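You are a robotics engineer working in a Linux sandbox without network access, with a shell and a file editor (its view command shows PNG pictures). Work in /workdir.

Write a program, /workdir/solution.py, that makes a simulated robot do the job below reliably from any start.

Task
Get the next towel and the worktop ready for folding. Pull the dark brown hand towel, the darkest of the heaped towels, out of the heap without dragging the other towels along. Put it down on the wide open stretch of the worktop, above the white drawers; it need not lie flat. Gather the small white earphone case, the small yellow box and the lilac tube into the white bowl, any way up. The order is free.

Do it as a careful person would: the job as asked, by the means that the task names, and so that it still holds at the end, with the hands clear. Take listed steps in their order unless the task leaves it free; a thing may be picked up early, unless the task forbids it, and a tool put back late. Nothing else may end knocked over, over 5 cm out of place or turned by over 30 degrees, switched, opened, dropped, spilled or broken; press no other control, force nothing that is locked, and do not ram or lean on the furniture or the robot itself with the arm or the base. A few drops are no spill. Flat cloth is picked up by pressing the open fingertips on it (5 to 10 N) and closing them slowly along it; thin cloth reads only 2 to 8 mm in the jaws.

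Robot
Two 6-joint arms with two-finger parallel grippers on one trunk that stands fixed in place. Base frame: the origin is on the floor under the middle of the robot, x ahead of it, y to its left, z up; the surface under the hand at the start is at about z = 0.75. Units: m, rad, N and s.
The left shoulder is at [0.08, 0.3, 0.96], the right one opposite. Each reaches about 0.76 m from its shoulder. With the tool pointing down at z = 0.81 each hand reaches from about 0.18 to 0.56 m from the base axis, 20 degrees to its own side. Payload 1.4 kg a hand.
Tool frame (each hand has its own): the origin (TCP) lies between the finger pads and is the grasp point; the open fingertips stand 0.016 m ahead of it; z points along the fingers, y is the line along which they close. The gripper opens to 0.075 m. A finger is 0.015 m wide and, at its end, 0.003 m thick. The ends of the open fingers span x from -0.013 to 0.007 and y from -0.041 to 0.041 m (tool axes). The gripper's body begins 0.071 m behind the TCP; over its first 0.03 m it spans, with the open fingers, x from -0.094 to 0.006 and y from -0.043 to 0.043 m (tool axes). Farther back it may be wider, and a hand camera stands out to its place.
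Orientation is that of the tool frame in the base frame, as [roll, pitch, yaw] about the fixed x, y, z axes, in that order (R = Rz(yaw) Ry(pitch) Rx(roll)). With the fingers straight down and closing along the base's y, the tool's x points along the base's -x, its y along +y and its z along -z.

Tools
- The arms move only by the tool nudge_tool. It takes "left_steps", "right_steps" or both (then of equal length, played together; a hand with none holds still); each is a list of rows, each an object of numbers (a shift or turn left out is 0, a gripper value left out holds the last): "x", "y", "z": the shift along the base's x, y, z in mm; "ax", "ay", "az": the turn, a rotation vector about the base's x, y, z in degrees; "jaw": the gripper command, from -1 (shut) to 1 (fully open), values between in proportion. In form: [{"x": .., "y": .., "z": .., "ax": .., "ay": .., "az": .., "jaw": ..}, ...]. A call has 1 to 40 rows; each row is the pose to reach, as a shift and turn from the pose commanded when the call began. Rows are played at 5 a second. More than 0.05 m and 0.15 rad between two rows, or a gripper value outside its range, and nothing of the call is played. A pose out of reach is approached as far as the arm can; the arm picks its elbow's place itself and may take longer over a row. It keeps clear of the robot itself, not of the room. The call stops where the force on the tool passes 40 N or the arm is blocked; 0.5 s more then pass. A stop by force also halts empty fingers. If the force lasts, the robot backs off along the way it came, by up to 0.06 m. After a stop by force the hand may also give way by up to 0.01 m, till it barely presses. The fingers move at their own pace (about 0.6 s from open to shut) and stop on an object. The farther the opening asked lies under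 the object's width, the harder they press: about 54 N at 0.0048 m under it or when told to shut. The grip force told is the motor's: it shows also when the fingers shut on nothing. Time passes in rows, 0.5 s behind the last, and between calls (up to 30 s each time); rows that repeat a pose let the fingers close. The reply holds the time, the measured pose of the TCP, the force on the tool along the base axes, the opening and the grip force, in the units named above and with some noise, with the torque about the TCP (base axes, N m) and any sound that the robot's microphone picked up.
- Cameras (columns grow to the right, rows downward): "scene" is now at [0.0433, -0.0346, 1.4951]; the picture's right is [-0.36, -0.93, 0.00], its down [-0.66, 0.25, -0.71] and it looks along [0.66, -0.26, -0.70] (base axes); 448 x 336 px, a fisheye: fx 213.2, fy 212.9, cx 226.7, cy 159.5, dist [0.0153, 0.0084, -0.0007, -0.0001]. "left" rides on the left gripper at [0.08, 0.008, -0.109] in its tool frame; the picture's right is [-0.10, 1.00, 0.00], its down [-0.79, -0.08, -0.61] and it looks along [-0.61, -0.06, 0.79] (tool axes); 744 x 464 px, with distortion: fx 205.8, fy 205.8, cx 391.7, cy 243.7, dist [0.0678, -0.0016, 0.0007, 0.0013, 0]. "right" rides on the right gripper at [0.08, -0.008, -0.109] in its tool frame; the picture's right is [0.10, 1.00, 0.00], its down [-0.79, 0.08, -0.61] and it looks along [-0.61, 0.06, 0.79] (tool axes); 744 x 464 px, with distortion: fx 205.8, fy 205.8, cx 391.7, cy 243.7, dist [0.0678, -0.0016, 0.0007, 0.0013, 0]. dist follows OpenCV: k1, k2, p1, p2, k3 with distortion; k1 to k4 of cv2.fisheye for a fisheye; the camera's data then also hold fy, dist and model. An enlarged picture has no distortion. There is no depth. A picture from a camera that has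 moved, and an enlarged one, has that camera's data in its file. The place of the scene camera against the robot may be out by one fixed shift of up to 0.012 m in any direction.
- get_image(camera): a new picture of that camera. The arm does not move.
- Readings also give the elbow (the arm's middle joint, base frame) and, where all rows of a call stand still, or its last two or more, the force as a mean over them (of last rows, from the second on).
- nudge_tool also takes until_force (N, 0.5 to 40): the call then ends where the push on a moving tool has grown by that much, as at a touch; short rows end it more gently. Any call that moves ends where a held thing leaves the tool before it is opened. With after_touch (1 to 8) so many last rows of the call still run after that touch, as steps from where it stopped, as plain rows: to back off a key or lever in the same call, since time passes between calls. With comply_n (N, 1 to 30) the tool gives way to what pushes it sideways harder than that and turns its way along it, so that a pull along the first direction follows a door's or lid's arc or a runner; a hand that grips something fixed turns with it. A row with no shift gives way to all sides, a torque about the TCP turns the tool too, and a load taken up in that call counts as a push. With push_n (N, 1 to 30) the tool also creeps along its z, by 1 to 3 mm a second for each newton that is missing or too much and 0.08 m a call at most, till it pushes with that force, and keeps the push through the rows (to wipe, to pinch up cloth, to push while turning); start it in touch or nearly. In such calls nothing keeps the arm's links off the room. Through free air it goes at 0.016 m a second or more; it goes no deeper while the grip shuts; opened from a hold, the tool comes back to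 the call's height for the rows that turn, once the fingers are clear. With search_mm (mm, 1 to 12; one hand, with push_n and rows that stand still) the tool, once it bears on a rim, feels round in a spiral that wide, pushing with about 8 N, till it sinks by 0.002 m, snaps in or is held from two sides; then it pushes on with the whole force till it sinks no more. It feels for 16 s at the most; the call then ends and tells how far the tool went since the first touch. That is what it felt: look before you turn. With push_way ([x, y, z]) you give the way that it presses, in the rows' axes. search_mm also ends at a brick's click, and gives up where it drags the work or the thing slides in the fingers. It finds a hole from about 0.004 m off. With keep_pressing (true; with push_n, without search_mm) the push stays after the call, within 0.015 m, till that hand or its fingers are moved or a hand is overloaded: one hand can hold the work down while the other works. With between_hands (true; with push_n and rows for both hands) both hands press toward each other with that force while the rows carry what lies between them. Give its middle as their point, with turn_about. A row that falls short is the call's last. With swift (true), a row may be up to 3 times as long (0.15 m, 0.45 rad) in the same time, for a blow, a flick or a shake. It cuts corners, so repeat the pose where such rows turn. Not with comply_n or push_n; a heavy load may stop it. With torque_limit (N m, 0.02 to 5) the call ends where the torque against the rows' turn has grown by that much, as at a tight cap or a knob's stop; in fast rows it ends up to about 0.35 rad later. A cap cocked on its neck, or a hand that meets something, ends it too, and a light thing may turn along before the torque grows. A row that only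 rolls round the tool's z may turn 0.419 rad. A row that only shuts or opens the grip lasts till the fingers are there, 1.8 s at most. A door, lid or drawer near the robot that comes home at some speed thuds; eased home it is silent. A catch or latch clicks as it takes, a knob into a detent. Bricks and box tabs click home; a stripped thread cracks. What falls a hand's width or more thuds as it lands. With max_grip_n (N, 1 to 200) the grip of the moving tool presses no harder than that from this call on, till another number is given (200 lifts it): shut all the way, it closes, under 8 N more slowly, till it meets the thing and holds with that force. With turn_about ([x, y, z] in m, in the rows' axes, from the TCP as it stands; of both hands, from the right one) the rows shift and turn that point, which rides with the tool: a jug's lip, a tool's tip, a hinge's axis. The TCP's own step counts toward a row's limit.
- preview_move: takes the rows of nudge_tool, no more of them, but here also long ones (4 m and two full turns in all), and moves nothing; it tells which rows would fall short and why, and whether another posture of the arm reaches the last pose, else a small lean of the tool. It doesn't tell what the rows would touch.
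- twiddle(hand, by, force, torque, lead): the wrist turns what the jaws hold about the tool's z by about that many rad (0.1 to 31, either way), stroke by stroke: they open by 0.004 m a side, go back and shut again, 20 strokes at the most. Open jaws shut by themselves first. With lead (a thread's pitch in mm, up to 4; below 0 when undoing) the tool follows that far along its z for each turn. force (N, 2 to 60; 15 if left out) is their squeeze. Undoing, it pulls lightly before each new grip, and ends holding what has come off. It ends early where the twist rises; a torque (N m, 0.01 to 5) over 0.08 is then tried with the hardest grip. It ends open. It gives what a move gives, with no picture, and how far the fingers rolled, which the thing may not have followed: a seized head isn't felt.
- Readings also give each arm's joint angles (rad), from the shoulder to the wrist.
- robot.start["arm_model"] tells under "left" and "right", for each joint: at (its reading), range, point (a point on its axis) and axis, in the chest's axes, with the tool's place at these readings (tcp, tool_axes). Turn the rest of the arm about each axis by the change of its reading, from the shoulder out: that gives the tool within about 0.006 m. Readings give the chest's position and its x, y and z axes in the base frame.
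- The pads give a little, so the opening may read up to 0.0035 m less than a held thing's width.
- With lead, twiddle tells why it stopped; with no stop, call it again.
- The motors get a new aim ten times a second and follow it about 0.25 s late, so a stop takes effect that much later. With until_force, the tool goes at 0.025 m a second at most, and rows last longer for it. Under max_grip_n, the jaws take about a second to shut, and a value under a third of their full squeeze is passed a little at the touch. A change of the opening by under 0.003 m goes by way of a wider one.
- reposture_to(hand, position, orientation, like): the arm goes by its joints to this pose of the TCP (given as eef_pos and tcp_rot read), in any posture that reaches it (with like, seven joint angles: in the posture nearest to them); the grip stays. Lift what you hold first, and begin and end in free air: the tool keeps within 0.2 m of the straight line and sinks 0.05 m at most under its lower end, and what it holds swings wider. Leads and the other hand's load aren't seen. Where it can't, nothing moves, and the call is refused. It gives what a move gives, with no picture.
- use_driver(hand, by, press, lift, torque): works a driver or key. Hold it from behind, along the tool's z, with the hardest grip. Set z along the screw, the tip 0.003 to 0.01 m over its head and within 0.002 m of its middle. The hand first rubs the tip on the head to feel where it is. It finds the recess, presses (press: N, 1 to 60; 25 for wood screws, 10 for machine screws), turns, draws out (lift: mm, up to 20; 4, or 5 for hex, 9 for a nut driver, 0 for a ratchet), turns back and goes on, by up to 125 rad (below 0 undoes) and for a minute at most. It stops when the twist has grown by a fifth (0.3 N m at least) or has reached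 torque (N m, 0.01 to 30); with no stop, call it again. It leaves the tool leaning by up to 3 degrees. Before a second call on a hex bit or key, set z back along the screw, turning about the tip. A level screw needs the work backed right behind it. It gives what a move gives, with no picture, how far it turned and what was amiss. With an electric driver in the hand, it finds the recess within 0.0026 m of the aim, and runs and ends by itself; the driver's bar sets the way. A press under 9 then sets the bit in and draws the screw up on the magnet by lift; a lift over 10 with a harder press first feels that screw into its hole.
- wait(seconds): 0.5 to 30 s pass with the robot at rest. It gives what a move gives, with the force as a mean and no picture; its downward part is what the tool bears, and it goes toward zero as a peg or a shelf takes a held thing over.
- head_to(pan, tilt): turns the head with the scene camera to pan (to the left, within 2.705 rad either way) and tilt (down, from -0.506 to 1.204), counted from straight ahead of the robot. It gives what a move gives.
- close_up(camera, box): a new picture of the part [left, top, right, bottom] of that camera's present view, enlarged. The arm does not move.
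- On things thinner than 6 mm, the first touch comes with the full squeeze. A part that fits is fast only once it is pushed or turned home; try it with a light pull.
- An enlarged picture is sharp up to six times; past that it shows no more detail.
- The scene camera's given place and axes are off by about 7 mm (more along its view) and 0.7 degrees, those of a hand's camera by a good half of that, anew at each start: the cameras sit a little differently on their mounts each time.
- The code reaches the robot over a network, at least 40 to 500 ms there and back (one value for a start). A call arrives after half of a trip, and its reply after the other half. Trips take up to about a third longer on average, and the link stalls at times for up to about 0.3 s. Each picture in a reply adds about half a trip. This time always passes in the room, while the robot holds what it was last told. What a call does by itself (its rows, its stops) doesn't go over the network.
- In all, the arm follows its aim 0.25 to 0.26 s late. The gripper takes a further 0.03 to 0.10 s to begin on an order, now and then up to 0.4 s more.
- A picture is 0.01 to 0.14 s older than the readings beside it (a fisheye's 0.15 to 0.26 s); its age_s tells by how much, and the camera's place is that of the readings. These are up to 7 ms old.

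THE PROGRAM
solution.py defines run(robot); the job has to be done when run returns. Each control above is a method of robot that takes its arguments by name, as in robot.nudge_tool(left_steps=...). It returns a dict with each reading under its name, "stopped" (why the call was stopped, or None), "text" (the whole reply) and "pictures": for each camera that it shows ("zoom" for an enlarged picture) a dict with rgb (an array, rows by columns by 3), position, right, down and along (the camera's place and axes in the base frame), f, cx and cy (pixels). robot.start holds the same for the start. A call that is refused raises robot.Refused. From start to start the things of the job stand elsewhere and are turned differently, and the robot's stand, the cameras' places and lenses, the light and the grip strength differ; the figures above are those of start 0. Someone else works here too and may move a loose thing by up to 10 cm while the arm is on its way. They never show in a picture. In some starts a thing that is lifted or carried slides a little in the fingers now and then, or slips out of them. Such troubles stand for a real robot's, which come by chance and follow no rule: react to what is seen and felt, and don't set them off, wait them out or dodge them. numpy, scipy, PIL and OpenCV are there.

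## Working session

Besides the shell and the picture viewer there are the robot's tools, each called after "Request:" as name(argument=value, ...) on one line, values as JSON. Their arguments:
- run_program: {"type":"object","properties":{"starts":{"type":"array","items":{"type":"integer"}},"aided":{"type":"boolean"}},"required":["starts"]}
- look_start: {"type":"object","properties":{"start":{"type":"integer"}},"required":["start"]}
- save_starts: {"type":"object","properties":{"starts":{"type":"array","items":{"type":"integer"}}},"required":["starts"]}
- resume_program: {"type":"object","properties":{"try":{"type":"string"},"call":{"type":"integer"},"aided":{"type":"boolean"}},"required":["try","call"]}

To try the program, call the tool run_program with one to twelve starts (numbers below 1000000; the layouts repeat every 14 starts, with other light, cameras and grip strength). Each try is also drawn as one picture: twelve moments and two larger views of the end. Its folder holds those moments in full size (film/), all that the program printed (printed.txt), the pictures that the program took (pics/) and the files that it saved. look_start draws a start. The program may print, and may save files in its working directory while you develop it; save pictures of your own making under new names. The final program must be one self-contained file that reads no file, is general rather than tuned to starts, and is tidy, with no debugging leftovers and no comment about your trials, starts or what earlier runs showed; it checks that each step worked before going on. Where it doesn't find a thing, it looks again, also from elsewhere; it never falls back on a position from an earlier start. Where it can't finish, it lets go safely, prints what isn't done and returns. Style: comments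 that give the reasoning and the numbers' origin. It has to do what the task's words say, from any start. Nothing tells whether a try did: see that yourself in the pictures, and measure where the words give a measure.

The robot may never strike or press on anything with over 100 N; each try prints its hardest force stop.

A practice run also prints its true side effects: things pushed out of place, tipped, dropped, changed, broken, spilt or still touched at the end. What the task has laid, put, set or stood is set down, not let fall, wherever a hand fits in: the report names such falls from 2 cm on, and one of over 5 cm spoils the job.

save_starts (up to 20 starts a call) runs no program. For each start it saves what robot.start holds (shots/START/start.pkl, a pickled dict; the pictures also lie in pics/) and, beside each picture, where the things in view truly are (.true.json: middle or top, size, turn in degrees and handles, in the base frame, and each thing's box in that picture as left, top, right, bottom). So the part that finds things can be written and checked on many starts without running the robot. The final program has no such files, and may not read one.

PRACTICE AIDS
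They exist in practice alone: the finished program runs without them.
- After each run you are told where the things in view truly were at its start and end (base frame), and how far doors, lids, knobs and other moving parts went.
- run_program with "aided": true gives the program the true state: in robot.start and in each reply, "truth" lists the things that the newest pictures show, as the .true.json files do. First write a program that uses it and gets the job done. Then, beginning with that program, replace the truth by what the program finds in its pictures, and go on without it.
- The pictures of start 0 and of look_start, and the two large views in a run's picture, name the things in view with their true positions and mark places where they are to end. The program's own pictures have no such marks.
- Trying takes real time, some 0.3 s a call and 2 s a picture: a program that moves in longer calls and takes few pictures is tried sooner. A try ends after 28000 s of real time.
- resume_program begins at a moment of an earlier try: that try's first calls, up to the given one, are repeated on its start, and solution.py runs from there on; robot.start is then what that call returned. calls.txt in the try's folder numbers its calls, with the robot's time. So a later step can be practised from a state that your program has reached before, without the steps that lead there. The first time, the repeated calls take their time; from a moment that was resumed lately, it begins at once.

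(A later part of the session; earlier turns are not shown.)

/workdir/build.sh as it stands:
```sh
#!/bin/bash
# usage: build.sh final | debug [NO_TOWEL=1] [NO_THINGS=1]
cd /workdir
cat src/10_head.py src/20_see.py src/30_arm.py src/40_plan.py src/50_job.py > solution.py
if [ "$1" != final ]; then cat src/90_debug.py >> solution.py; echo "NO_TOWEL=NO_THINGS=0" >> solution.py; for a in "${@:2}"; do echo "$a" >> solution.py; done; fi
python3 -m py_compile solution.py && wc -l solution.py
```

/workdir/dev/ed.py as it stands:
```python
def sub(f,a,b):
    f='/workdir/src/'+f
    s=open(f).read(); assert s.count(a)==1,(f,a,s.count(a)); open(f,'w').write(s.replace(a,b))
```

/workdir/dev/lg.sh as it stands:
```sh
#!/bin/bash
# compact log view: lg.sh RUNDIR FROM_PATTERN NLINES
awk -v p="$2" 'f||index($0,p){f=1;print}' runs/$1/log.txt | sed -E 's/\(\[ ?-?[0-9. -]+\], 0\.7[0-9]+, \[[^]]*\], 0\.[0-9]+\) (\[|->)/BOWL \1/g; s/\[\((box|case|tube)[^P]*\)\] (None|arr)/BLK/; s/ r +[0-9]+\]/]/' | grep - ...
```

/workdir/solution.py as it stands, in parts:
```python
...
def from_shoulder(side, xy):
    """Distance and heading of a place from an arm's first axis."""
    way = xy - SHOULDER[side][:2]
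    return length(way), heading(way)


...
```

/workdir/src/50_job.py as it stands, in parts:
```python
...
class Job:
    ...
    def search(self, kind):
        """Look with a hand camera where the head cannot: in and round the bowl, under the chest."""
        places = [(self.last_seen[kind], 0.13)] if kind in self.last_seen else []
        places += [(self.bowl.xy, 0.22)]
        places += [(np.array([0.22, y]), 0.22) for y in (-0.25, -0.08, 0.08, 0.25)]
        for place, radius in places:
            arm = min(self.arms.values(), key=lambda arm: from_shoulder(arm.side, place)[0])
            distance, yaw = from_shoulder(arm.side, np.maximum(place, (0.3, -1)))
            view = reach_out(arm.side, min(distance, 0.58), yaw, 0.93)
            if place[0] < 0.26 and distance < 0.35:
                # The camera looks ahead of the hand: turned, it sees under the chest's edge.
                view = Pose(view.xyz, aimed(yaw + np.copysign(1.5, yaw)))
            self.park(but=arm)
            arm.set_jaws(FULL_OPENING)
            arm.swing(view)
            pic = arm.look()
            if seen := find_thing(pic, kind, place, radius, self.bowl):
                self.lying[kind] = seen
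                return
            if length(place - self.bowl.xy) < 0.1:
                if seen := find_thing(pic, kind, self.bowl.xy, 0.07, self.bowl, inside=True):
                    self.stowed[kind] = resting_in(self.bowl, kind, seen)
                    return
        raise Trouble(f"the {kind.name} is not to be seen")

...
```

```bash
cd /workdir && for s in 108 118 120 123; do echo == $s; dev/lg.sh 026_start$s PLACED 300 | awk '/straddle  (right|left) case/{f=1} f{print; n++} n>16{exit}' | grep "straddle\|TRUTH\|rows" | cut -c1-170; done; dev/lg.sh 026_start112 "PLACE " 100 | grep "PREV\|rows" | tail -5; python3 dev/rel.py runs/026_start1{08,18,20,23} | tail -20
```

```text
== 108
[  87.8] straddle  right case -> ((P([ 0.188 -0.291  0.773] lean 31 hd 42), [0.408 0.408 1.   ], 0.785, case, 0.053, 2.092), -0.001)
[  90.7] #71 right 3 rows at [ 0.189 -0.293  0.774] w 0.031 g 17.7 F [0.8, 1.2, -0.5]  
[  90.7]       TRUTH white earphone case [0.19, -0.292, 0.764] yaw -139.0 tilt 1
[  92.6] #73 right 6 rows at [ 0.229 -0.253  0.873] w 0.031 g 18.0 F [0.1, -0.8, -3.0]  
[  92.6]       TRUTH white earphone case [0.23, -0.252, 0.862] yaw -139.0 tilt 1
[  96.0] #75 right 12 rows at [ 0.505 -0.056  0.894] w 0.031 g 17.3 F [4.1, 3.4, 1.7]  
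[  96.0]       TRUTH white earphone case [0.513, -0.059, 0.887] yaw 177.0 tilt 45
[ 100.0] #78 right 11 rows at [ 0.536 -0.052  0.793] w 0.031 g 17.9 F [-0.5, 0.4, 0.9]  
[ 100.0]       TRUTH white earphone case [0.543, -0.054, 0.787] yaw 177.0 tilt 46
[ 101.1] #79 right 1 rows at [ 0.536 -0.052  0.793] w 0.0411 g 0.1 F [-3.0, -0.3, 0.7]  
[ 101.1]       TRUTH white earphone case [0.554, -0.051, 0.77] yaw 179.0 tilt 0
[ 103.0] #81 right 6 rows at [ 0.509 -0.056  0.878] w 0.0411 g 0.0 F [3.0, 1.3, -1.3]  
== 118
[  85.5] straddle  right case -> ((P([ 0.205 -0.285  0.769] lean 20 hd 30), [0. 0. 1.], 6.807, case, 0.074, 1.415), -0.003)
[  89.3] #55 right 3 rows at [ 0.207 -0.286  0.772] w 0.0524 g 17.5 F [-0.3, -1.8, 4.0]  
[  91.9] #57 right 6 rows at [ 0.204 -0.287  0.872] w 0.0524 g 16.6 F [0.2, 0.4, -3.0]  
[  91.9]       TRUTH white earphone case [0.204, -0.282, 0.863] yaw 120.0 tilt 1
[  96.5] #59 right 16 rows at [0.441 0.082 0.891] w 0.0524 g 16.3 F [-9.4, -11.3, -2.9]  
[  96.5]       TRUTH white earphone case [0.442, 0.087, 0.889] yaw 106.0 tilt 41
[ 101.4] #62 right 11 rows at [0.475 0.078 0.789] w 0.0524 g 16.2 F [-0.9, -0.8, 0.8]  
[ 101.4]       TRUTH white earphone case [0.475, 0.082, 0.788] yaw 105.0 tilt 42
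[ 102.8] #63 right 1 rows at [0.475 0.078 0.789] w 0.0624 g 0.1 F [-0.6, -1.6, 0.9]  
[ 102.8]       TRUTH white earphone case [0.485, 0.089, 0.77] yaw 103.0 tilt 0
[ 105.4] #65 right 6 rows at [0.449 0.068 0.878] w 0.0624 g 0.0 F [0.4, -0.3, -2.6]  
[ 105.4]       TRUTH white earphone case [0.483, 0.086, 0.77] yaw 109.0 tilt 0
== 120
[  65.8] straddle  right case -> ((P([ 0.201 -0.29   0.77 ] lean 30 hd -30), [ 0.5   -0.289  1.   ], 5.760, case, 0.074, 1.434), -0.006)
[  68.6] #57 right 3 rows at [ 0.2   -0.29   0.774] w 0.0518 g 16.5 F [0.6, -1.3, 1.3]  
[  68.6]       TRUTH white earphone case [0.199, -0.285, 0.764] yaw 59.0 tilt 0
[  70.6] #59 right 7 rows at [ 0.251 -0.317  0.874] w 0.0518 g 16.9 F [0.8, 0.5, -3.0]  
[  70.6]       TRUTH white earphone case [0.249, -0.311, 0.863] yaw 59.0 tilt 1
[  74.3] #61 right 15 rows at [0.451 0.012 0.895] w 0.0518 g 16.7 F [1.1, 1.4, 0.7]  
[  74.3]       TRUTH white earphone case [0.455, 0.006, 0.876] yaw 98.0 tilt 41
[  78.0] #64 right 11 rows at [0.474 0.023 0.795] w 0.0518 g 16.9 F [1.1, 0.9, 3.8]  
[  78.0]       TRUTH white earphone case [0.478, 0.017, 0.777] yaw 98.0 tilt 41
[  78.9] #65 right 1 rows at [0.472 0.02  0.785] w 0.0616 g 0.0 F [3.0, 2.0, 0.7]  
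[  78.9]       TRUTH white earphone case [0.488, 0.019, 0.773] yaw 102.0 tilt 8
[  80.8] #67 right 6 rows at [0.448 0.015 0.884] w 0.0616 g 0.1 F [-10.2, -9.9, -3.2]  
== 123
[  92.6] straddle  right case -> ((P([ 0.181 -0.32   0.77 ] lean 30 hd -0), [0.577 0.    1.   ], 0.000, case, 0.072, 2.049), -0.003)
[  97.1] #73 right 3 rows at [ 0.181 -0.322  0.77 ] w 0.0313 g 17.5 F [1.1, 0.0, 0.3]  
[  97.1]       TRUTH white earphone case [0.16, -0.32, 0.763] yaw 176.0 tilt 0
[  99.3] #75 right 7 rows at [ 0.24  -0.323  0.871] w 0.0306 g 17.6 F [0.3, 0.0, -3.7]  
[  99.3]       TRUTH white earphone case [0.22, -0.324, 0.856] yaw -180.0 tilt 19
[ 102.8] #77 right 13 rows at [ 0.463 -0.039  0.893] w 0.0306 g 17.8 F [1.1, -0.1, -0.4]  
[ 102.8]       TRUTH white earphone case [0.457, -0.042, 0.866] yaw -174.0 tilt 60
[ 106.8] #80 right 11 rows at [ 0.481 -0.015  0.814] w 0.0306 g 17.1 F [0.3, 0.7, 9.1]  
[ 106.8]       TRUTH white earphone case [0.475, -0.018, 0.786] yaw -173.0 tilt 63
[ 108.2] #81 right 1 rows at [ 0.481 -0.014  0.816] w 0.0403 g 0.0 F [2.9, 2.4, 0.2]  
[ 108.2]       TRUTH white earphone case [0.489, -0.004, 0.77] yaw 180.0 tilt 0
[ 110.2] #83 right 6 rows at [ 0.453 -0.022  0.88 ] w 0.0403 g 0.1 F [-2.9, -2.5, -2.0]  
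[  32.8] #19 right 3 rows at [ 0.279 -0.194  0.768] w 0.0308 g 15.9 F [2.8, 0.2, -0.1]  
[  35.1] #21 right 4 rows at [ 0.277 -0.195  0.862] w 0.0308 g 16.4 F [-1.3, -0.4, -2.8]  
[  40.0] #23 right 18 rows at [ 0.254 -0.279  0.87 ] w 0.0308 g 16.1 F [2.0, 1.1, -0.3]  
[  40.0] #24 PREVIEW right hand would fall short: row 8, 9, 10, 11 (row 8: the arm would meet the robot's body; short by 0.007 m and 0.0 rad; no clear posture reaches the last pose from here; it does with the t
[  42.7] #25 right 11 rows at [ 0.254 -0.281  0.791] w 0.0308 g 15.9 F [3.4, 1.5, 0.2]  
026_start108 case r l16 z40 +3 held 20/0 end 20/0 | box r l20 z32 +7 held 29/18 end 28/23 | tube r l16 z49 +4 held 44/7 end 44/7
026_start118 case r l24 z34 +5 held 20/0 end 20/0 | box l l0 z35 +19 held 43/25 end 29/68 | tube r l24 z44 +6 held 38/27 end 38/27
026_start120 case r l12 z40 +-5 held 23/8 end 23/8 | box l l8 z38 +10 held 28/13 end 25/20 | tube r l12 z52 +4 held 48/2 end 48/2
026_start123 case r l8 z42 +24 held 20/0 end 20/0 | box r l16 z46 +5 held 42/19 end 42/19 | tube r l12 z47 +5 held 37/18 end 37/18
```

```bash
cd /workdir && for s in 108 118 120 123; do echo == $s; dev/lg.sh 026_start$s PLACED 60 | grep "pic case" | head -9 | cut -c1-150; done; cd dev && python3 - <<'E'
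from ed import sub
sub('50_job.py','''            distance, yaw = from_shoulder(arm.side, np.maximum(place, (0.3, -1)))
''','''            # The hand stays 0.3 m ahead of the robot or more, where it has room to turn.
            distance, yaw = from_shoulder(arm.side, np.array([max(place[0], 0.3), place[1]]))
''')
E
cd .. && ./build.sh final && awk 'length>100' solution.py; python3 -m pyflakes solution.py 2>/dev/null; timeout 500 python3 dev/fake.py 0 4 2>&1 | tail -20
```

```text
== 108
[  52.4] find_thing pic case [0.35 0.  ] 0.500 BOWL -> None
[  57.6] find_thing pic case [0.35 0.  ] 0.500 BOWL -> None
[  61.0] find_thing pic case [0.35 0.  ] 0.500 BOWL -> None
[  70.1] find_thing pic case [ 0.556 -0.035] 0.220 BOWL -> None
[  70.1] find_thing pic case [ 0.556 -0.035] 0.070 BOWL -> None
[  75.2] find_thing pic case [ 0.22 -0.25] 0.220 BOWL -> ([ 0.192 -0.294], 0.890, 1.195)
[  80.5] find_thing pic case [ 0.192 -0.294] 0.130 BOWL -> ([ 0.186 -0.291], 0.838, 1.248)
[  84.2] find_thing pic case [ 0.186 -0.291] 0.040 -> ([ 0.187 -0.29 ], 0.785, 1.178)
[  87.8] find_thing pic case [ 0.187 -0.29 ] 0.040 -> ([ 0.188 -0.292], 0.733, 0.781)
== 118
[  67.0] find_thing pic case [0.35 0.  ] 0.500 BOWL -> ([ 0.208 -0.268], 2.042, 1.199)
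[  78.2] find_thing pic case [ 0.208 -0.268] 0.130 BOWL -> ([ 0.2   -0.287], 2.042, 1.181)
[  81.5] find_thing pic case [ 0.2   -0.287] 0.040 -> ([ 0.205 -0.285], 2.094, 0.712)
[  85.5] find_thing pic case [ 0.205 -0.285] 0.040 -> ([ 0.204 -0.284], 2.147, 1.098)
[ 105.4] find_thing pic case [0.469 0.096] 0.050 BOWL -> ([0.479 0.087], 1.780, 0.755)
== 120
[  53.6] find_thing pic case [0.35 0.  ] 0.500 BOWL -> ([ 0.198 -0.291], 1.152, 1.134)
[  61.0] find_thing pic case [ 0.198 -0.291] 0.130 BOWL -> ([ 0.204 -0.289], 1.047, 1.215)
[  63.1] find_thing pic case [ 0.204 -0.289] 0.040 -> ([ 0.201 -0.29 ], 1.047, 1.217)
[  65.8] find_thing pic case [ 0.201 -0.29 ] 0.040 -> ([ 0.197 -0.288], 1.047, 1.137)
[  80.8] find_thing pic case [0.484 0.045] 0.050 BOWL -> ([0.492 0.036], 1.780, 0.920)
== 123
[  57.0] find_thing pic case [0.35 0.  ] 0.500 BOWL -> None
[  62.2] find_thing pic case [0.35 0.  ] 0.500 BOWL -> None
[  65.7] find_thing pic case [0.35 0.  ] 0.500 BOWL -> None
[  74.6] find_thing pic case [ 0.485 -0.013] 0.220 BOWL -> None
[  74.6] find_thing pic case [ 0.485 -0.013] 0.070 BOWL -> None
[  79.6] find_thing pic case [ 0.22 -0.25] 0.220 BOWL -> ([ 0.177 -0.309], 2.199, 1.117)
[  85.4] find_thing pic case [ 0.177 -0.309] 0.130 BOWL -> ([ 0.181 -0.32 ], 2.094, 1.004)
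[  88.8] find_thing pic case [ 0.181 -0.32 ] 0.040 -> ([ 0.181 -0.32 ], 2.304, 0.981)
[  92.6] find_thing pic case [ 0.181 -0.32 ] 0.040 -> None
1267 solution.py
Done.
0 106 53 case r z0.767 l20 r0 o17 > l44 [ 10. -20.] t-30 z0.779 |  box r z0.767 l20 r0 o17 > l44 [ 0. 25.] t-15 z0.787 | tube r z0.767 l20 r0 o17 > l40 [-20. -15.] t-30 z0.797
Done.
4 105 52 case l z0.766 l0 r0 o17 > l0 [ 0. 15.] t45 z0.771 |  box l z0.766 l0 r0 o17 > l4 [ -0. -30.] t45 z0.780 | tube l z0.767 l10 r0 o17 > l8 [-20.  10.] t0 z0.800
```

```bash
cd /workdir && ./build.sh debug
```

```text
1362 solution.py
```

Request:
run_program(starts=[114,200,201,203,204,205,207,208,209,210,211,213], aided=true)

```text
start 114: the program ran to its end; ended at 198 s after 162 calls; force stops 0; side effects: none; picture: runs/027_start114/film.png
truly, at the start (base frame, m): dark brown hand towel middle [0.274, -0.77, 0.763], its own corners [[0.238, -0.922, 0.753], [0.108, -0.651, 0.754], [0.108, -0.721, 0.754], [0.205, -0.925, 0.759]], 27% lying open; folding top top [0.537, -0.311, 0.75], turned -135.0 degrees; white earphone case middle [0.234, -0.282, 0.763], turned -80.0 degrees; white bowl middle [0.485, 0.067, 0.781], turned 85.0 degrees; yellow plaster box middle [0.353, -0.076, 0.763], turned 140.0 degrees; lilac hand cream tube middle [0.457, -0.178, 0.758], turned 129.0 degrees; top white drawer unit drawer middle [0.318, -0.275, 0.639], slid to 0.0 (shut 0.0, open 0.475)
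truly, at the end (base frame, m): dark brown hand towel middle [0.629, -0.369, 0.78], its own corners [[0.671, -0.397, 0.753], [0.587, -0.313, 0.753], [0.591, -0.371, 0.753], [0.712, -0.376, 0.753]], 20% lying open; folding top top [0.537, -0.311, 0.75], turned -135.0 degrees; white earphone case middle [0.495, 0.044, 0.774], turned 16.0 degrees; white bowl middle [0.485, 0.067, 0.781], turned 85.0 degrees; yellow plaster box middle [0.481, 0.085, 0.773], turned -81.0 degrees; lilac hand cream tube middle [0.456, 0.068, 0.791], turned 114.0 degrees; slate grey hand towel middle [0.142, -0.727, 0.805], its own corners [[0.292, -0.786, 0.816], [0.015, -0.576, 0.734], [-0.055, -0.705, 0.819], [0.166, -0.941, 0.753]], 26% lying open; dark mauve bath towel middle [0.116, -0.79, 0.783], its own corners [[0.374, -0.764, 0.754], [-0.107, -0.792, 0.753], [-0.092, -0.699, 0.808], [0.339, -0.715, 0.826]], 12% lying open; black brush case middle [-0.213, -0.649, 0.788], turned -135.0 degrees; mauve grey bath towel middle [0.089, -0.884, 0.814], its own corners [[0.338, -0.827, 0.754], [-0.129, -0.742, 0.811], [-0.147, -0.826, 0.814], [0.343, -0.845, 0.83]], 13% lying open; clear box lid middle [-0.272, -0.701, 0.833], turned to -0.0 degrees (shut 0.0, open 100.0); grey make-up box middle [-0.259, -0.694, 0.786], turned -135.0 degrees; clear storage box middle [-0.271, -0.702, 0.79], turned -135.0 degrees; face towel carton middle [-0.312, -0.752, 0.789], turned -135.0 degrees
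truly, parts that move: top white drawer unit drawer slides from 0 (shut) to 475 (open) mm: 0 at the start, 0 to 0 on the way, 0 at the end; clear box lid turns from 0 (shut) to 100 (open) degrees: -0 at the start, -0 to -0 on the way, -0 at the end; second white drawer unit drawer slides from 0 (shut) to 475 (open) mm: -0 at the start, -0 to -0 on the way, -0 at the end; third white drawer unit drawer slides from 0 (shut) to 475 (open) mm: 0 at the start, 0 to 0 on the way, 0 at the end; trolley castor turns from 0 (shut) to 360 (open) degrees: 0 at the start, 0 to 0 on the way, 0 at the end; trolley wheel turns from 0 (shut) to 360 (open) degrees: 0 at the start, 0 to 0 on the way, 0 at the end; right white cupboard door turns from 0 (shut) to 108 (open) degrees: 0 at the start, 0 to 0 on the way, 0 at the end; left arm of the rose gold glasses turns from 0 (shut) to 90 (open) degrees: 0.5 at the start, 0.5 to 0.8 on the way, 0.8 at the end
lilac tube: stopped in row 6 (right hand): the held thing left the tool; the commanded pose is now the measured one
Done.

start 200: the program ran to its end; ended at 179 s after 118 calls; force stops 0; side effects: none; picture: runs/027_start200/film.png
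truly, at the start (base frame, m): dark brown hand towel middle [0.738, -0.401, 0.763], its own corners [[0.821, -0.534, 0.753], [0.536, -0.434, 0.754], [0.586, -0.483, 0.754], [0.8, -0.559, 0.759]], 27% lying open; folding top top [0.6, 0.11, 0.75], turned -90.0 degrees; white earphone case middle [0.369, 0.077, 0.763], turned -94.0 degrees; white bowl middle [0.34, 0.253, 0.781], turned -16.0 degrees; yellow plaster box middle [0.293, 0.108, 0.763], turned 79.0 degrees; lilac hand cream tube middle [0.466, 0.031, 0.758], turned 61.0 degrees; top white drawer unit drawer middle [0.419, -0.02, 0.639], slid to 0.0 (shut 0.0, open 0.475)
truly, at the end (base frame, m): dark brown hand towel middle [0.59, -0.03, 0.773], its own corners [[0.531, -0.007, 0.753], [0.579, 0.063, 0.754], [0.501, -0.004, 0.753], [0.573, -0.155, 0.754]], 23% lying open; folding top top [0.6, 0.11, 0.75], turned -90.0 degrees; white earphone case middle [0.35, 0.237, 0.77], turned 35.0 degrees; white bowl middle [0.34, 0.253, 0.781], turned -16.0 degrees; yellow plaster box middle [0.326, 0.267, 0.773], turned 120.0 degrees; lilac hand cream tube middle [0.342, 0.238, 0.793], turned 66.0 degrees; clear box lid middle [0.303, -0.738, 0.833], turned to -0.0 degrees (shut 0.0, open 100.0); black brush case middle [0.308, -0.66, 0.788], turned -90.0 degrees; lilac face cloth middle [-0.109, -0.801, 0.753], its own corners [[-0.272, -0.651, 0.753], [-0.259, -0.953, 0.753], [0.045, -0.945, 0.753], [0.031, -0.643, 0.753]], 100% lying open; grey make-up box middle [0.308, -0.724, 0.786], turned -90.0 degrees; clear storage box middle [0.305, -0.738, 0.79], turned -90.0 degrees; sponge middle [0.1, -0.9, 0.766]; face towel carton middle [0.311, -0.802, 0.789], turned -90.0 degrees; trolley castor middle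 [0.557, 0.583, 0.778], turned to 0.0 degrees (shut 0.0, open 360.0); trolley wheel middle [0.552, 0.583, 0.765], turned to 0.0 degrees (shut 0.0, open 360.0)
truly, parts that move: top white drawer unit drawer slides from 0 (shut) to 475 (open) mm: 0 at the start, 0 to 0 on the way, 0 at the end; clear box lid turns from 0 (shut) to 100 (open) degrees: -0 at the start, -0 to -0 on the way, -0 at the end; trolley castor turns from 0 (shut) to 360 (open) degrees: 0 at the start, 0 to 0 on the way, 0 at the end; trolley wheel turns from 0 (shut) to 360 (open) degrees: 0 at the start, 0 to 0 on the way, 0 at the end; left arm of the rose gold glasses turns from 0 (shut) to 90 (open) degrees: 0.5 at the start, 0.5 to 0.7 on the way, 0.7 at the end
Done.

start 201: the program ran to its end; ended at 252 s after 164 calls; force stops 0; side effects: none; picture: runs/027_start201/film.png
truly, at the start (base frame, m): dark brown hand towel middle [0.274, -0.77, 0.763], its own corners [[0.238, -0.922, 0.753], [0.107, -0.651, 0.754], [0.108, -0.721, 0.754], [0.205, -0.925, 0.759]], 27% lying open; folding top top [0.537, -0.311, 0.75], turned -135.0 degrees; white earphone case middle [0.247, -0.134, 0.763], turned 66.0 degrees; white bowl middle [0.494, 0.083, 0.781], turned -142.0 degrees; yellow plaster box middle [0.334, -0.095, 0.763], turned 169.0 degrees; lilac hand cream tube middle [0.408, -0.262, 0.758], turned -147.0 degrees; top white drawer unit drawer middle [0.318, -0.275, 0.639], slid to 0.0 (shut 0.0, open 0.475)
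truly, at the end (base frame, m): dark brown hand towel middle [0.592, -0.377, 0.782], its own corners [[0.672, -0.338, 0.753], [0.613, -0.302, 0.754], [0.541, -0.397, 0.753], [0.741, -0.366, 0.757]], 19% lying open; folding top top [0.537, -0.311, 0.75], turned -135.0 degrees; white earphone case middle [0.492, 0.065, 0.773], turned 16.0 degrees; white bowl middle [0.494, 0.083, 0.781], turned -143.0 degrees; yellow plaster box middle [0.496, 0.102, 0.773], turned -89.0 degrees; lilac hand cream tube middle [0.473, 0.06, 0.796], turned -46.0 degrees; slate grey hand towel middle [0.143, -0.727, 0.804], its own corners [[0.294, -0.789, 0.817], [0.015, -0.576, 0.735], [-0.055, -0.705, 0.819], [0.166, -0.94, 0.753]], 26% lying open; dark mauve bath towel middle [0.117, -0.791, 0.783], its own corners [[0.378, -0.77, 0.754], [-0.107, -0.792, 0.753], [-0.092, -0.699, 0.808], [0.344, -0.719, 0.826]], 12% lying open; black brush case middle [-0.214, -0.649, 0.788], turned -135.0 degrees; mauve grey bath towel middle [0.089, -0.884, 0.815], its own corners [[0.341, -0.829, 0.754], [-0.129, -0.743, 0.811], [-0.146, -0.826, 0.814], [0.343, -0.847, 0.832]], 13% lying open; clear box lid middle [-0.272, -0.701, 0.833], turned to -0.0 degrees (shut 0.0, open 100.0); grey make-up box middle [-0.259, -0.694, 0.786], turned -135.0 degrees; clear storage box middle [-0.271, -0.702, 0.79], turned -135.0 degrees
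truly, parts that move: top white drawer unit drawer slides from 0 (shut) to 475 (open) mm: 0 at the start, 0 to 0 on the way, 0 at the end; clear box lid turns from 0 (shut) to 100 (open) degrees: -0 at the start, -0 to -0 on the way, -0 at the end; second white drawer unit drawer slides from 0 (shut) to 475 (open) mm: -0 at the start, -0 to -0 on the way, -0 at the end; trolley castor turns from 0 (shut) to 360 (open) degrees: 0 at the start, 0 to 0 on the way, 0 at the end; trolley wheel turns from 0 (shut) to 360 (open) degrees: 0 at the start, 0 to 0 on the way, 0 at the end; right white cupboard door turns from 0 (shut) to 108 (open) degrees: 0 at the start, 0 to 0 on the way, 0 at the end; third white drawer unit drawer slides from 0 (shut) to 475 (open) mm: 0 at the start, 0 to 0 on the way, 0 at the end; left arm of the rose gold glasses turns from 0 (shut) to 90 (open) degrees: 0.5 at the start, 0.5 to 0.8 on the way, 0.8 at the end
white earphone case: the white earphone case is not under the hand
Done.

start 203: the program ran to its end; ended at 203 s after 126 calls; force stops 0; side effects: none; picture: runs/027_start203/film.png
truly, at the start (base frame, m): dark brown hand towel middle [0.345, -0.77, 0.763], its own corners [[0.309, -0.922, 0.753], [0.178, -0.651, 0.754], [0.178, -0.721, 0.754], [0.276, -0.925, 0.759]], 27% lying open; folding top top [0.608, -0.311, 0.75], turned -135.0 degrees; white earphone case middle [0.344, -0.177, 0.763], turned -49.0 degrees; white bowl middle [0.53, 0.065, 0.781], turned -146.0 degrees; yellow plaster box middle [0.388, -0.05, 0.763], turned 98.0 degrees; lilac hand cream tube middle [0.47, -0.182, 0.758], turned -49.0 degrees; top white drawer unit drawer middle [0.388, -0.275, 0.639], slid to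 0.0 (shut 0.0, open 0.475)
truly, at the end (base frame, m): dark brown hand towel middle [0.645, -0.363, 0.782], its own corners [[0.697, -0.335, 0.753], [0.613, -0.316, 0.754], [0.568, -0.394, 0.753], [0.7, -0.424, 0.754]], 19% lying open; folding top top [0.608, -0.311, 0.75], turned -135.0 degrees; white earphone case middle [0.536, 0.051, 0.77], turned 11.0 degrees; white bowl middle [0.53, 0.065, 0.781], turned -146.0 degrees; yellow plaster box middle [0.518, 0.092, 0.774], turned 115.0 degrees; lilac hand cream tube middle [0.505, 0.047, 0.791], turned -66.0 degrees; black brush case middle [-0.143, -0.649, 0.788], turned -135.0 degrees; slate grey hand towel middle [0.215, -0.725, 0.804], its own corners [[0.365, -0.782, 0.817], [0.086, -0.576, 0.734], [0.015, -0.705, 0.819], [0.239, -0.938, 0.753]], 26% lying open; clear box lid middle [-0.201, -0.701, 0.833], turned to -0.0 degrees (shut 0.0, open 100.0); dark mauve bath towel middle [0.188, -0.789, 0.783], its own corners [[0.449, -0.769, 0.754], [-0.036, -0.793, 0.753], [-0.022, -0.699, 0.808], [0.413, -0.713, 0.827]], 12% lying open; grey make-up box middle [-0.188, -0.694, 0.786], turned -135.0 degrees; clear storage box middle [-0.2, -0.702, 0.79], turned -135.0 degrees; mauve grey bath towel middle [0.161, -0.883, 0.815], its own corners [[0.411, -0.822, 0.754], [-0.059, -0.743, 0.811], [-0.075, -0.826, 0.814], [0.415, -0.844, 0.831]], 13% lying open; face towel carton middle [-0.241, -0.752, 0.789], turned -135.0 degrees
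truly, parts that move: top white drawer unit drawer slides from 0 (shut) to 475 (open) mm: 0 at the start, 0 to 0 on the way, 0 at the end; clear box lid turns from 0 (shut) to 100 (open) degrees: -0 at the start, -0 to -0 on the way, -0 at the end; second white drawer unit drawer slides from 0 (shut) to 475 (open) mm: -0 at the start, -0 to -0 on the way, -0 at the end; third white drawer unit drawer slides from 0 (shut) to 475 (open) mm: 0 at the start, 0 to 0 on the way, 0 at the end; trolley castor turns from 0 (shut) to 360 (open) degrees: 0 at the start, 0 to 0 on the way, 0 at the end; trolley wheel turns from 0 (shut) to 360 (open) degrees: 0 at the start, 0 to 0 on the way, 0 at the end; right white cupboard door turns from 0 (shut) to 108 (open) degrees: 0 at the start, 0 to 0 on the way, 0 at the end; left arm of the rose gold glasses turns from 0 (shut) to 90 (open) degrees: 0.5 at the start, 0.5 to 0.8 on the way, 0.8 at the end
Done.

start 204: the program ran to its end; ended at 174 s after 127 calls; force stops 0; side effects: none; picture: runs/027_start204/film.png
truly, at the start (base frame, m): dark brown hand towel middle [0.309, -0.735, 0.763], its own corners [[0.274, -0.887, 0.753], [0.143, -0.615, 0.754], [0.143, -0.685, 0.754], [0.241, -0.89, 0.759]], 27% lying open; folding top top [0.573, -0.276, 0.75], turned -135.0 degrees; white earphone case middle [0.3, -0.171, 0.763], turned 60.0 degrees; white bowl middle [0.481, 0.03, 0.781], turned 47.0 degrees; yellow plaster box middle [0.374, -0.064, 0.763], turned -139.0 degrees; lilac hand cream tube middle [0.391, -0.184, 0.758], turned -147.0 degrees; top white drawer unit drawer middle [0.353, -0.24, 0.639], slid to 0.0 (shut 0.0, open 0.475)
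truly, at the end (base frame, m): dark brown hand towel middle [0.65, -0.373, 0.779], its own corners [[0.68, -0.353, 0.753], [0.666, -0.294, 0.753], [0.603, -0.372, 0.753], [0.713, -0.361, 0.753]], 21% lying open; folding top top [0.573, -0.276, 0.75], turned -135.0 degrees; white earphone case middle [0.478, 0.015, 0.77], turned 7.0 degrees; white bowl middle [0.481, 0.03, 0.781], turned 47.0 degrees; yellow plaster box middle [0.471, 0.056, 0.775], turned -78.0 degrees; lilac hand cream tube middle [0.465, 0.002, 0.792], turned -53.0 degrees; slate grey hand towel middle [0.179, -0.689, 0.804], its own corners [[0.329, -0.745, 0.815], [0.05, -0.541, 0.734], [-0.02, -0.67, 0.819], [0.203, -0.902, 0.753]], 26% lying open; dark mauve bath towel middle [0.152, -0.753, 0.783], its own corners [[0.414, -0.733, 0.754], [-0.071, -0.757, 0.753], [-0.057, -0.664, 0.808], [0.378, -0.675, 0.824]], 12% lying open; black brush case middle [-0.178, -0.614, 0.788], turned -135.0 degrees; mauve grey bath towel middle [0.125, -0.847, 0.815], its own corners [[0.375, -0.785, 0.756], [-0.094, -0.708, 0.811], [-0.111, -0.791, 0.814], [0.379, -0.808, 0.831]], 14% lying open; clear box lid middle [-0.237, -0.666, 0.833], turned to -0.0 degrees (shut 0.0, open 100.0); grey make-up box middle [-0.223, -0.659, 0.786], turned -135.0 degrees; clear storage box middle [-0.235, -0.667, 0.79], turned -135.0 degrees; face towel carton middle [-0.276, -0.716, 0.789], turned -135.0 degrees; black lipstick middle [0.028, -0.97, 0.825], turned -35.0 degrees; black hair clip middle [-0.187, -0.873, 0.758], turned -151.0 degrees
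truly, parts that move: top white drawer unit drawer slides from 0 (shut) to 475 (open) mm: 0 at the start, 0 to 0 on the way, 0 at the end; clear box lid turns from 0 (shut) to 100 (open) degrees: -0 at the start, -0 to -0 on the way, -0 at the end; second white drawer unit drawer slides from 0 (shut) to 475 (open) mm: -0 at the start, -0 to -0 on the way, -0 at the end; third white drawer unit drawer slides from 0 (shut) to 475 (open) mm: 0 at the start, 0 to 0 on the way, 0 at the end; trolley castor turns from 0 (shut) to 360 (open) degrees: 0 at the start, 0 to 0 on the way, 0 at the end; trolley wheel turns from 0 (shut) to 360 (open) degrees: 0 at the start, 0 to 0 on the way, 0 at the end; right white cupboard door turns from 0 (shut) to 108 (open) degrees: 0 at the start, 0 to 0 on the way, 0 at the end; left arm of the rose gold glasses turns from 0 (shut) to 90 (open) degrees: 0.5 at the start, 0.5 to 0.8 on the way, 0.8 at the end
Done.

start 205: the program ran to its end; ended at 147 s after 120 calls; force stops 0; side effects: none; picture: runs/027_start205/film.png
truly, at the start (base frame, m): dark brown hand towel middle [0.309, -0.735, 0.763], its own corners [[0.274, -0.887, 0.753], [0.143, -0.615, 0.754], [0.143, -0.685, 0.754], [0.241, -0.89, 0.759]], 27% lying open; folding top top [0.573, -0.276, 0.75], turned -135.0 degrees; white earphone case middle [0.249, -0.222, 0.763], turned -42.0 degrees; white bowl middle [0.511, 0.038, 0.781], turned -175.0 degrees; yellow plaster box middle [0.361, -0.047, 0.763], turned -117.0 degrees; lilac hand cream tube middle [0.306, -0.156, 0.758], turned 167.0 degrees; top white drawer unit drawer middle [0.353, -0.24, 0.639], slid to 0.0 (shut 0.0, open 0.475)
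truly, at the end (base frame, m): dark brown hand towel middle [0.621, -0.337, 0.782], its own corners [[0.65, -0.338, 0.753], [0.635, -0.278, 0.753], [0.595, -0.342, 0.753], [0.726, -0.397, 0.754]], 20% lying open; folding top top [0.573, -0.276, 0.75], turned -135.0 degrees; white earphone case middle [0.513, 0.024, 0.77], turned 10.0 degrees; white bowl middle [0.511, 0.038, 0.781], turned -175.0 degrees; yellow plaster box middle [0.498, 0.063, 0.776], turned -93.0 degrees; lilac hand cream tube middle [0.509, 0.02, 0.792], turned -89.0 degrees; slate grey hand towel middle [0.178, -0.689, 0.804], its own corners [[0.327, -0.746, 0.816], [0.049, -0.541, 0.734], [-0.02, -0.67, 0.819], [0.202, -0.905, 0.753]], 26% lying open; dark mauve bath towel middle [0.151, -0.753, 0.783], its own corners [[0.411, -0.728, 0.754], [-0.071, -0.757, 0.753], [-0.057, -0.664, 0.808], [0.374, -0.676, 0.827]], 12% lying open; black brush case middle [-0.178, -0.614, 0.788], turned -135.0 degrees; mauve grey bath towel middle [0.125, -0.848, 0.814], its own corners [[0.375, -0.791, 0.754], [-0.094, -0.707, 0.811], [-0.111, -0.791, 0.813], [0.378, -0.808, 0.826]], 13% lying open; clear box lid middle [-0.237, -0.666, 0.833], turned to -0.0 degrees (shut 0.0, open 100.0); grey make-up box middle [-0.223, -0.659, 0.786], turned -135.0 degrees; clear storage box middle [-0.235, -0.667, 0.79], turned -135.0 degrees; face towel carton middle [-0.276, -0.716, 0.789], turned -135.0 degrees; black lipstick middle [0.028, -0.97, 0.825], turned -35.0 degrees; black hair clip middle [-0.187, -0.873, 0.758], turned -151.0 degrees
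truly, parts that move: top white drawer unit drawer slides from 0 (shut) to 475 (open) mm: 0 at the start, 0 to 0 on the way, 0 at the end; clear box lid turns from 0 (shut) to 100 (open) degrees: -0 at the start, -0 to -0 on the way, -0 at the end; second white drawer unit drawer slides from 0 (shut) to 475 (open) mm: -0 at the start, -0 to -0 on the way, -0 at the end; third white drawer unit drawer slides from 0 (shut) to 475 (open) mm: 0 at the start, 0 to 0 on the way, 0 at the end; trolley castor turns from 0 (shut) to 360 (open) degrees: 0 at the start, 0 to 0 on the way, 0 at the end; trolley wheel turns from 0 (shut) to 360 (open) degrees: 0 at the start, 0 to 0 on the way, 0 at the end; right white cupboard door turns from 0 (shut) to 108 (open) degrees: 0 at the start, 0 to 0 on the way, 0 at the end; left arm of the silver glasses turns from 0 (shut) to 90 (open) degrees: 0.5 at the start, 0.5 to 0.8 on the way, 0.8 at the end
Done.

start 207: the program ran to its end; ended at 164 s after 118 calls; force stops 0; side effects: none; picture: runs/027_start207/film.png
truly, at the start (base frame, m): dark brown hand towel middle [0.274, -0.77, 0.763], its own corners [[0.238, -0.922, 0.753], [0.108, -0.651, 0.754], [0.108, -0.721, 0.754], [0.205, -0.925, 0.759]], 27% lying open; folding top top [0.537, -0.311, 0.75], turned -135.0 degrees; white earphone case middle [0.308, -0.18, 0.763], turned 168.0 degrees; white bowl middle [0.482, -0.003, 0.781], turned 39.0 degrees; yellow plaster box middle [0.319, -0.074, 0.763], turned 58.0 degrees; lilac hand cream tube middle [0.35, -0.255, 0.758], turned -140.0 degrees; top white drawer unit drawer middle [0.318, -0.275, 0.639], slid to 0.0 (shut 0.0, open 0.475)
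truly, at the end (base frame, m): dark brown hand towel middle [0.641, -0.433, 0.78], its own corners [[0.64, -0.465, 0.753], [0.62, -0.315, 0.754], [0.577, -0.432, 0.753], [0.691, -0.443, 0.753]], 21% lying open; folding top top [0.537, -0.311, 0.75], turned -135.0 degrees; white earphone case middle [0.486, -0.021, 0.77], turned -167.0 degrees; white bowl middle [0.482, -0.003, 0.781], turned 39.0 degrees; yellow plaster box middle [0.475, 0.023, 0.775], turned 127.0 degrees; lilac hand cream tube middle [0.468, -0.027, 0.792], turned -53.0 degrees; slate grey hand towel middle [0.142, -0.726, 0.805], its own corners [[0.291, -0.785, 0.817], [0.015, -0.576, 0.734], [-0.055, -0.705, 0.819], [0.166, -0.94, 0.753]], 26% lying open; dark mauve bath towel middle [0.116, -0.789, 0.783], its own corners [[0.374, -0.761, 0.754], [-0.107, -0.792, 0.753], [-0.092, -0.699, 0.808], [0.338, -0.712, 0.825]], 12% lying open; black brush case middle [-0.213, -0.649, 0.788], turned -135.0 degrees; mauve grey bath towel middle [0.089, -0.883, 0.814], its own corners [[0.337, -0.823, 0.754], [-0.129, -0.743, 0.811], [-0.147, -0.826, 0.814], [0.342, -0.843, 0.83]], 13% lying open; clear box lid middle [-0.272, -0.701, 0.833], turned to -0.0 degrees (shut 0.0, open 100.0); grey make-up box middle [-0.259, -0.694, 0.786], turned -135.0 degrees; clear storage box middle [-0.271, -0.702, 0.79], turned -135.0 degrees; face towel carton middle [-0.312, -0.752, 0.789], turned -135.0 degrees; black lipstick middle [-0.007, -1.006, 0.825], turned -35.0 degrees
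truly, parts that move: top white drawer unit drawer slides from 0 (shut) to 475 (open) mm: 0 at the start, 0 to 0 on the way, 0 at the end; clear box lid turns from 0 (shut) to 100 (open) degrees: -0 at the start, -0 to -0 on the way, -0 at the end; second white drawer unit drawer slides from 0 (shut) to 475 (open) mm: -0 at the start, -0 to -0 on the way, -0 at the end; third white drawer unit drawer slides from 0 (shut) to 475 (open) mm: 0 at the start, 0 to 0 on the way, 0 at the end; trolley castor turns from 0 (shut) to 360 (open) degrees: 0 at the start, 0 to 0 on the way, 0 at the end; trolley wheel turns from 0 (shut) to 360 (open) degrees: 0 at the start, 0 to 0 on the way, 0 at the end; right white cupboard door turns from 0 (shut) to 108 (open) degrees: 0 at the start, 0 to 0 on the way, 0 at the end; left arm of the rose gold glasses turns from 0 (shut) to 90 (open) degrees: 0.5 at the start, 0.5 to 0.8 on the way, 0.8 at the end
Done.

start 208: the program ran to its end; ended at 218 s after 167 calls; force stops 0; side effects: none; picture: runs/027_start208/film.png
truly, at the start (base frame, m): dark brown hand towel middle [0.309, -0.735, 0.763], its own corners [[0.274, -0.887, 0.753], [0.143, -0.615, 0.754], [0.143, -0.685, 0.754], [0.241, -0.89, 0.759]], 27% lying open; folding top top [0.573, -0.276, 0.75], turned -135.0 degrees; white earphone case middle [0.391, -0.107, 0.763], turned 41.0 degrees; white bowl middle [0.52, 0.151, 0.781], turned -58.0 degrees; yellow plaster box middle [0.336, -0.057, 0.763], turned 147.0 degrees; lilac hand cream tube middle [0.508, -0.115, 0.758], turned 22.0 degrees; top white drawer unit drawer middle [0.353, -0.24, 0.639], slid to 0.0 (shut 0.0, open 0.475)
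truly, at the end (base frame, m): dark brown hand towel middle [0.624, -0.317, 0.773], its own corners [[0.654, -0.345, 0.753], [0.644, -0.181, 0.754], [0.605, -0.293, 0.753], [0.725, -0.353, 0.753]], 24% lying open; folding top top [0.573, -0.276, 0.75], turned -135.0 degrees; white earphone case middle [0.525, 0.139, 0.77], turned -172.0 degrees; white bowl middle [0.52, 0.151, 0.781], turned -58.0 degrees; yellow plaster box middle [0.516, 0.18, 0.774], turned -81.0 degrees; lilac hand cream tube middle [0.501, 0.134, 0.792], turned -68.0 degrees; slate grey hand towel middle [0.178, -0.69, 0.804], its own corners [[0.328, -0.748, 0.816], [0.05, -0.541, 0.734], [-0.02, -0.669, 0.819], [0.202, -0.905, 0.753]], 26% lying open; dark mauve bath towel middle [0.152, -0.754, 0.783], its own corners [[0.411, -0.73, 0.754], [-0.071, -0.757, 0.753], [-0.057, -0.663, 0.808], [0.375, -0.678, 0.828]], 12% lying open; black brush case middle [-0.178, -0.614, 0.788], turned -135.0 degrees; mauve grey bath towel middle [0.125, -0.848, 0.815], its own corners [[0.375, -0.79, 0.754], [-0.094, -0.707, 0.811], [-0.111, -0.791, 0.814], [0.379, -0.81, 0.83]], 13% lying open; clear box lid middle [-0.237, -0.666, 0.833], turned to -0.0 degrees (shut 0.0, open 100.0); grey make-up box middle [-0.223, -0.659, 0.786], turned -135.0 degrees; clear storage box middle [-0.235, -0.667, 0.79], turned -135.0 degrees; face towel carton middle [-0.276, -0.716, 0.789], turned -135.0 degrees; black lipstick middle [0.028, -0.97, 0.825], turned -35.0 degrees; black hair clip middle [-0.187, -0.873, 0.758], turned -151.0 degrees
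truly, parts that move: top white drawer unit drawer slides from 0 (shut) to 475 (open) mm: 0 at the start, 0 to 0 on the way, 0 at the end; clear box lid turns from 0 (shut) to 100 (open) degrees: -0 at the start, -0 to -0 on the way, -0 at the end; second white drawer unit drawer slides from 0 (shut) to 475 (open) mm: -0 at the start, -0 to -0 on the way, -0 at the end; third white drawer unit drawer slides from 0 (shut) to 475 (open) mm: 0 at the start, 0 to 0 on the way, 0 at the end; trolley wheel turns from 0 (shut) to 360 (open) degrees: 0 at the start, 0 to 0 on the way, 0 at the end; trolley castor turns from 0 (shut) to 360 (open) degrees: 0 at the start, 0 to 0 on the way, 0 at the end; right white cupboard door turns from 0 (shut) to 108 (open) degrees: 0 at the start, 0 to 0 on the way, 0 at the end; left arm of the rose gold glasses turns from 0 (shut) to 90 (open) degrees: 0.5 at the start, 0.5 to 0.7 on the way, 0.7 at the end
white earphone case: stopped in row 6 (left hand): the held thing left the tool; the commanded pose is now the measured one
white earphone case: the white earphone case is not under the hand
Done.

start 209: the program ran to its end; ended at 167 s after 122 calls; force stops 0; side effects: none; picture: runs/027_start209/film.png
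truly, at the start (base frame, m): dark brown hand towel middle [0.274, -0.77, 0.763], its own corners [[0.238, -0.922, 0.753], [0.108, -0.651, 0.754], [0.108, -0.721, 0.754], [0.205, -0.925, 0.759]], 27% lying open; folding top top [0.537, -0.311, 0.75], turned -135.0 degrees; white earphone case middle [0.319, -0.066, 0.763], turned 61.0 degrees; white bowl middle [0.506, 0.062, 0.781], turned 69.0 degrees; yellow plaster box middle [0.308, -0.165, 0.763], turned 118.0 degrees; lilac hand cream tube middle [0.442, -0.22, 0.758], turned 7.0 degrees; top white drawer unit drawer middle [0.318, -0.275, 0.639], slid to 0.0 (shut 0.0, open 0.475)
truly, at the end (base frame, m): dark brown hand towel middle [0.592, -0.379, 0.779], its own corners [[0.679, -0.438, 0.754], [0.578, -0.255, 0.753], [0.456, -0.417, 0.756], [0.72, -0.441, 0.754]], 22% lying open; folding top top [0.537, -0.311, 0.75], turned -135.0 degrees; white earphone case middle [0.505, 0.086, 0.774], turned -180.0 degrees; white bowl middle [0.506, 0.062, 0.781], turned 69.0 degrees; yellow plaster box middle [0.519, 0.044, 0.774], turned 101.0 degrees; lilac hand cream tube middle [0.502, 0.039, 0.793], turned -51.0 degrees; slate grey hand towel middle [0.142, -0.726, 0.805], its own corners [[0.292, -0.782, 0.816], [0.015, -0.576, 0.734], [-0.055, -0.705, 0.819], [0.167, -0.94, 0.753]], 26% lying open; dark mauve bath towel middle [0.116, -0.789, 0.783], its own corners [[0.374, -0.763, 0.754], [-0.107, -0.793, 0.753], [-0.092, -0.699, 0.808], [0.338, -0.711, 0.828]], 12% lying open; black brush case middle [-0.213, -0.649, 0.788], turned -135.0 degrees; mauve grey bath towel middle [0.089, -0.883, 0.815], its own corners [[0.338, -0.824, 0.754], [-0.13, -0.743, 0.811], [-0.147, -0.826, 0.814], [0.343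, -0.844, 0.829]], 13% lying open; clear box lid middle [-0.272, -0.701, 0.833], turned to -0.0 degrees (shut 0.0, open 100.0); grey make-up box middle [-0.259, -0.694, 0.786], turned -135.0 degrees; clear storage box middle [-0.271, -0.702, 0.79], turned -135.0 degrees; face towel carton middle [-0.312, -0.752, 0.789], turned -135.0 degrees; black lipstick middle [-0.007, -1.006, 0.825], turned -35.0 degrees
truly, parts that move: top white drawer unit drawer slides from 0 (shut) to 475 (open) mm: 0 at the start, 0 to 0 on the way, 0 at the end; clear box lid turns from 0 (shut) to 100 (open) degrees: -0 at the start, -0 to -0 on the way, -0 at the end; second white drawer unit drawer slides from 0 (shut) to 475 (open) mm: -0 at the start, -0 to -0 on the way, -0 at the end; trolley castor turns from 0 (shut) to 360 (open) degrees: 0 at the start, 0 to 0 on the way, 0 at the end; trolley wheel turns from 0 (shut) to 360 (open) degrees: 0 at the start, 0 to 0 on the way, 0 at the end; right white cupboard door turns from 0 (shut) to 108 (open) degrees: 0 at the start, 0 to 0 on the way, 0 at the end; third white drawer unit drawer slides from 0 (shut) to 475 (open) mm: 0 at the start, 0 to 0 on the way, 0 at the end; left arm of the rose gold glasses turns from 0 (shut) to 90 (open) degrees: 0.5 at the start, 0.5 to 0.8 on the way, 0.8 at the end
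Done.

start 210: the program ran to its end; ended at 159 s after 132 calls; force stops 0; side effects: none; picture: runs/027_start210/film.png
truly, at the start (base frame, m): dark brown hand towel middle [0.38, -0.735, 0.763], its own corners [[0.344, -0.887, 0.753], [0.214, -0.615, 0.754], [0.214, -0.685, 0.754], [0.312, -0.89, 0.759]], 27% lying open; folding top top [0.644, -0.276, 0.75], turned -135.0 degrees; white earphone case middle [0.285, -0.19, 0.763], turned -94.0 degrees; white bowl middle [0.643, -0.007, 0.781], turned -120.0 degrees; yellow plaster box middle [0.438, -0.081, 0.763], turned 50.0 degrees; lilac hand cream tube middle [0.531, -0.249, 0.758], turned 174.0 degrees; top white drawer unit drawer middle [0.424, -0.24, 0.639], slid to 0.0 (shut 0.0, open 0.475)
truly, at the end (base frame, m): dark brown hand towel middle [0.589, -0.346, 0.783], its own corners [[0.686, -0.409, 0.754], [0.545, -0.279, 0.754], [0.547, -0.34, 0.754], [0.717, -0.402, 0.754]], 19% lying open; folding top top [0.644, -0.276, 0.75], turned -135.0 degrees; white earphone case middle [0.647, -0.019, 0.77], turned -167.0 degrees; white bowl middle [0.643, -0.007, 0.781], turned -120.0 degrees; yellow plaster box middle [0.64, 0.022, 0.775], turned 115.0 degrees; lilac hand cream tube middle [0.617, -0.018, 0.791], turned 105.0 degrees; black brush case middle [-0.107, -0.614, 0.788], turned -135.0 degrees; clear box lid middle [-0.166, -0.666, 0.833], turned to -0.0 degrees (shut 0.0, open 100.0); grey make-up box middle [-0.153, -0.659, 0.786], turned -135.0 degrees; clear storage box middle [-0.165, -0.667, 0.79], turned -135.0 degrees; slate grey hand towel middle [0.25, -0.691, 0.804], its own corners [[0.4, -0.75, 0.816], [0.122, -0.54, 0.735], [0.051, -0.669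, 0.819], [0.273, -0.904, 0.753]], 26% lying open; dark mauve bath towel middle [0.224, -0.755, 0.783], its own corners [[0.486, -0.739, 0.754], [0.0, -0.757, 0.753], [0.014, -0.663, 0.808], [0.448, -0.681, 0.828]], 12% lying open; face towel carton middle [-0.206, -0.716, 0.789], turned -135.0 degrees; mauve grey bath towel middle [0.196, -0.848, 0.815], its own corners [[0.449, -0.794, 0.754], [-0.023, -0.707, 0.811], [-0.04, -0.791, 0.814], [0.449, -0.811, 0.831]], 13% lying open; black hair clip middle [-0.116, -0.873, 0.758], turned -151.0 degrees; pale blue case lid middle [-0.053, -0.956, 0.805], turned to -0.0 degrees (shut 0.0, open 100.0)
truly, parts that move: top white drawer unit drawer slides from 0 (shut) to 475 (open) mm: 0 at the start, 0 to 0 on the way, 0 at the end; clear box lid turns from 0 (shut) to 100 (open) degrees: -0 at the start, -0 to -0 on the way, -0 at the end; pale blue case lid turns from 0 (shut) to 100 (open) degrees: -0 at the start, -0 to -0 on the way, -0 at the end; second white drawer unit drawer slides from 0 (shut) to 475 (open) mm: -0 at the start, -0 to -0 on the way, -0 at the end; third white drawer unit drawer slides from 0 (shut) to 475 (open) mm: 0 at the start, 0 to 0 on the way, 0 at the end; trolley castor turns from 0 (shut) to 360 (open) degrees: 0 at the start, 0 to 0 on the way, 0 at the end; trolley wheel turns from 0 (shut) to 360 (open) degrees: 0 at the start, 0 to 0 on the way, 0 at the end; right white cupboard door turns from 0 (shut) to 108 (open) degrees: 0 at the start, 0 to 0 on the way, 0 at the end
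Done.

start 211: the program ran to its end; ended at 135 s after 118 calls; force stops 0; side effects: none; picture: runs/027_start211/film.png
truly, at the start (base frame, m): dark brown hand towel middle [0.38, -0.735, 0.763], its own corners [[0.344, -0.887, 0.753], [0.214, -0.615, 0.754], [0.214, -0.685, 0.754], [0.311, -0.89, 0.759]], 27% lying open; folding top top [0.643, -0.276, 0.75], turned -135.0 degrees; white earphone case middle [0.38, -0.197, 0.763], turned 174.0 degrees; white bowl middle [0.556, 0.001, 0.781], turned -138.0 degrees; yellow plaster box middle [0.444, -0.16, 0.763], turned 71.0 degrees; lilac hand cream tube middle [0.329, -0.117, 0.758], turned 102.0 degrees; top white drawer unit drawer middle [0.424, -0.24, 0.639], slid to 0.0 (shut 0.0, open 0.475); slate grey hand towel middle [0.242, -0.699, 0.816], its own corners [[0.383, -0.777, 0.837], [0.122, -0.541, 0.735], [0.051, -0.669, 0.819], [0.264, -0.922, 0.753]], 26% lying open
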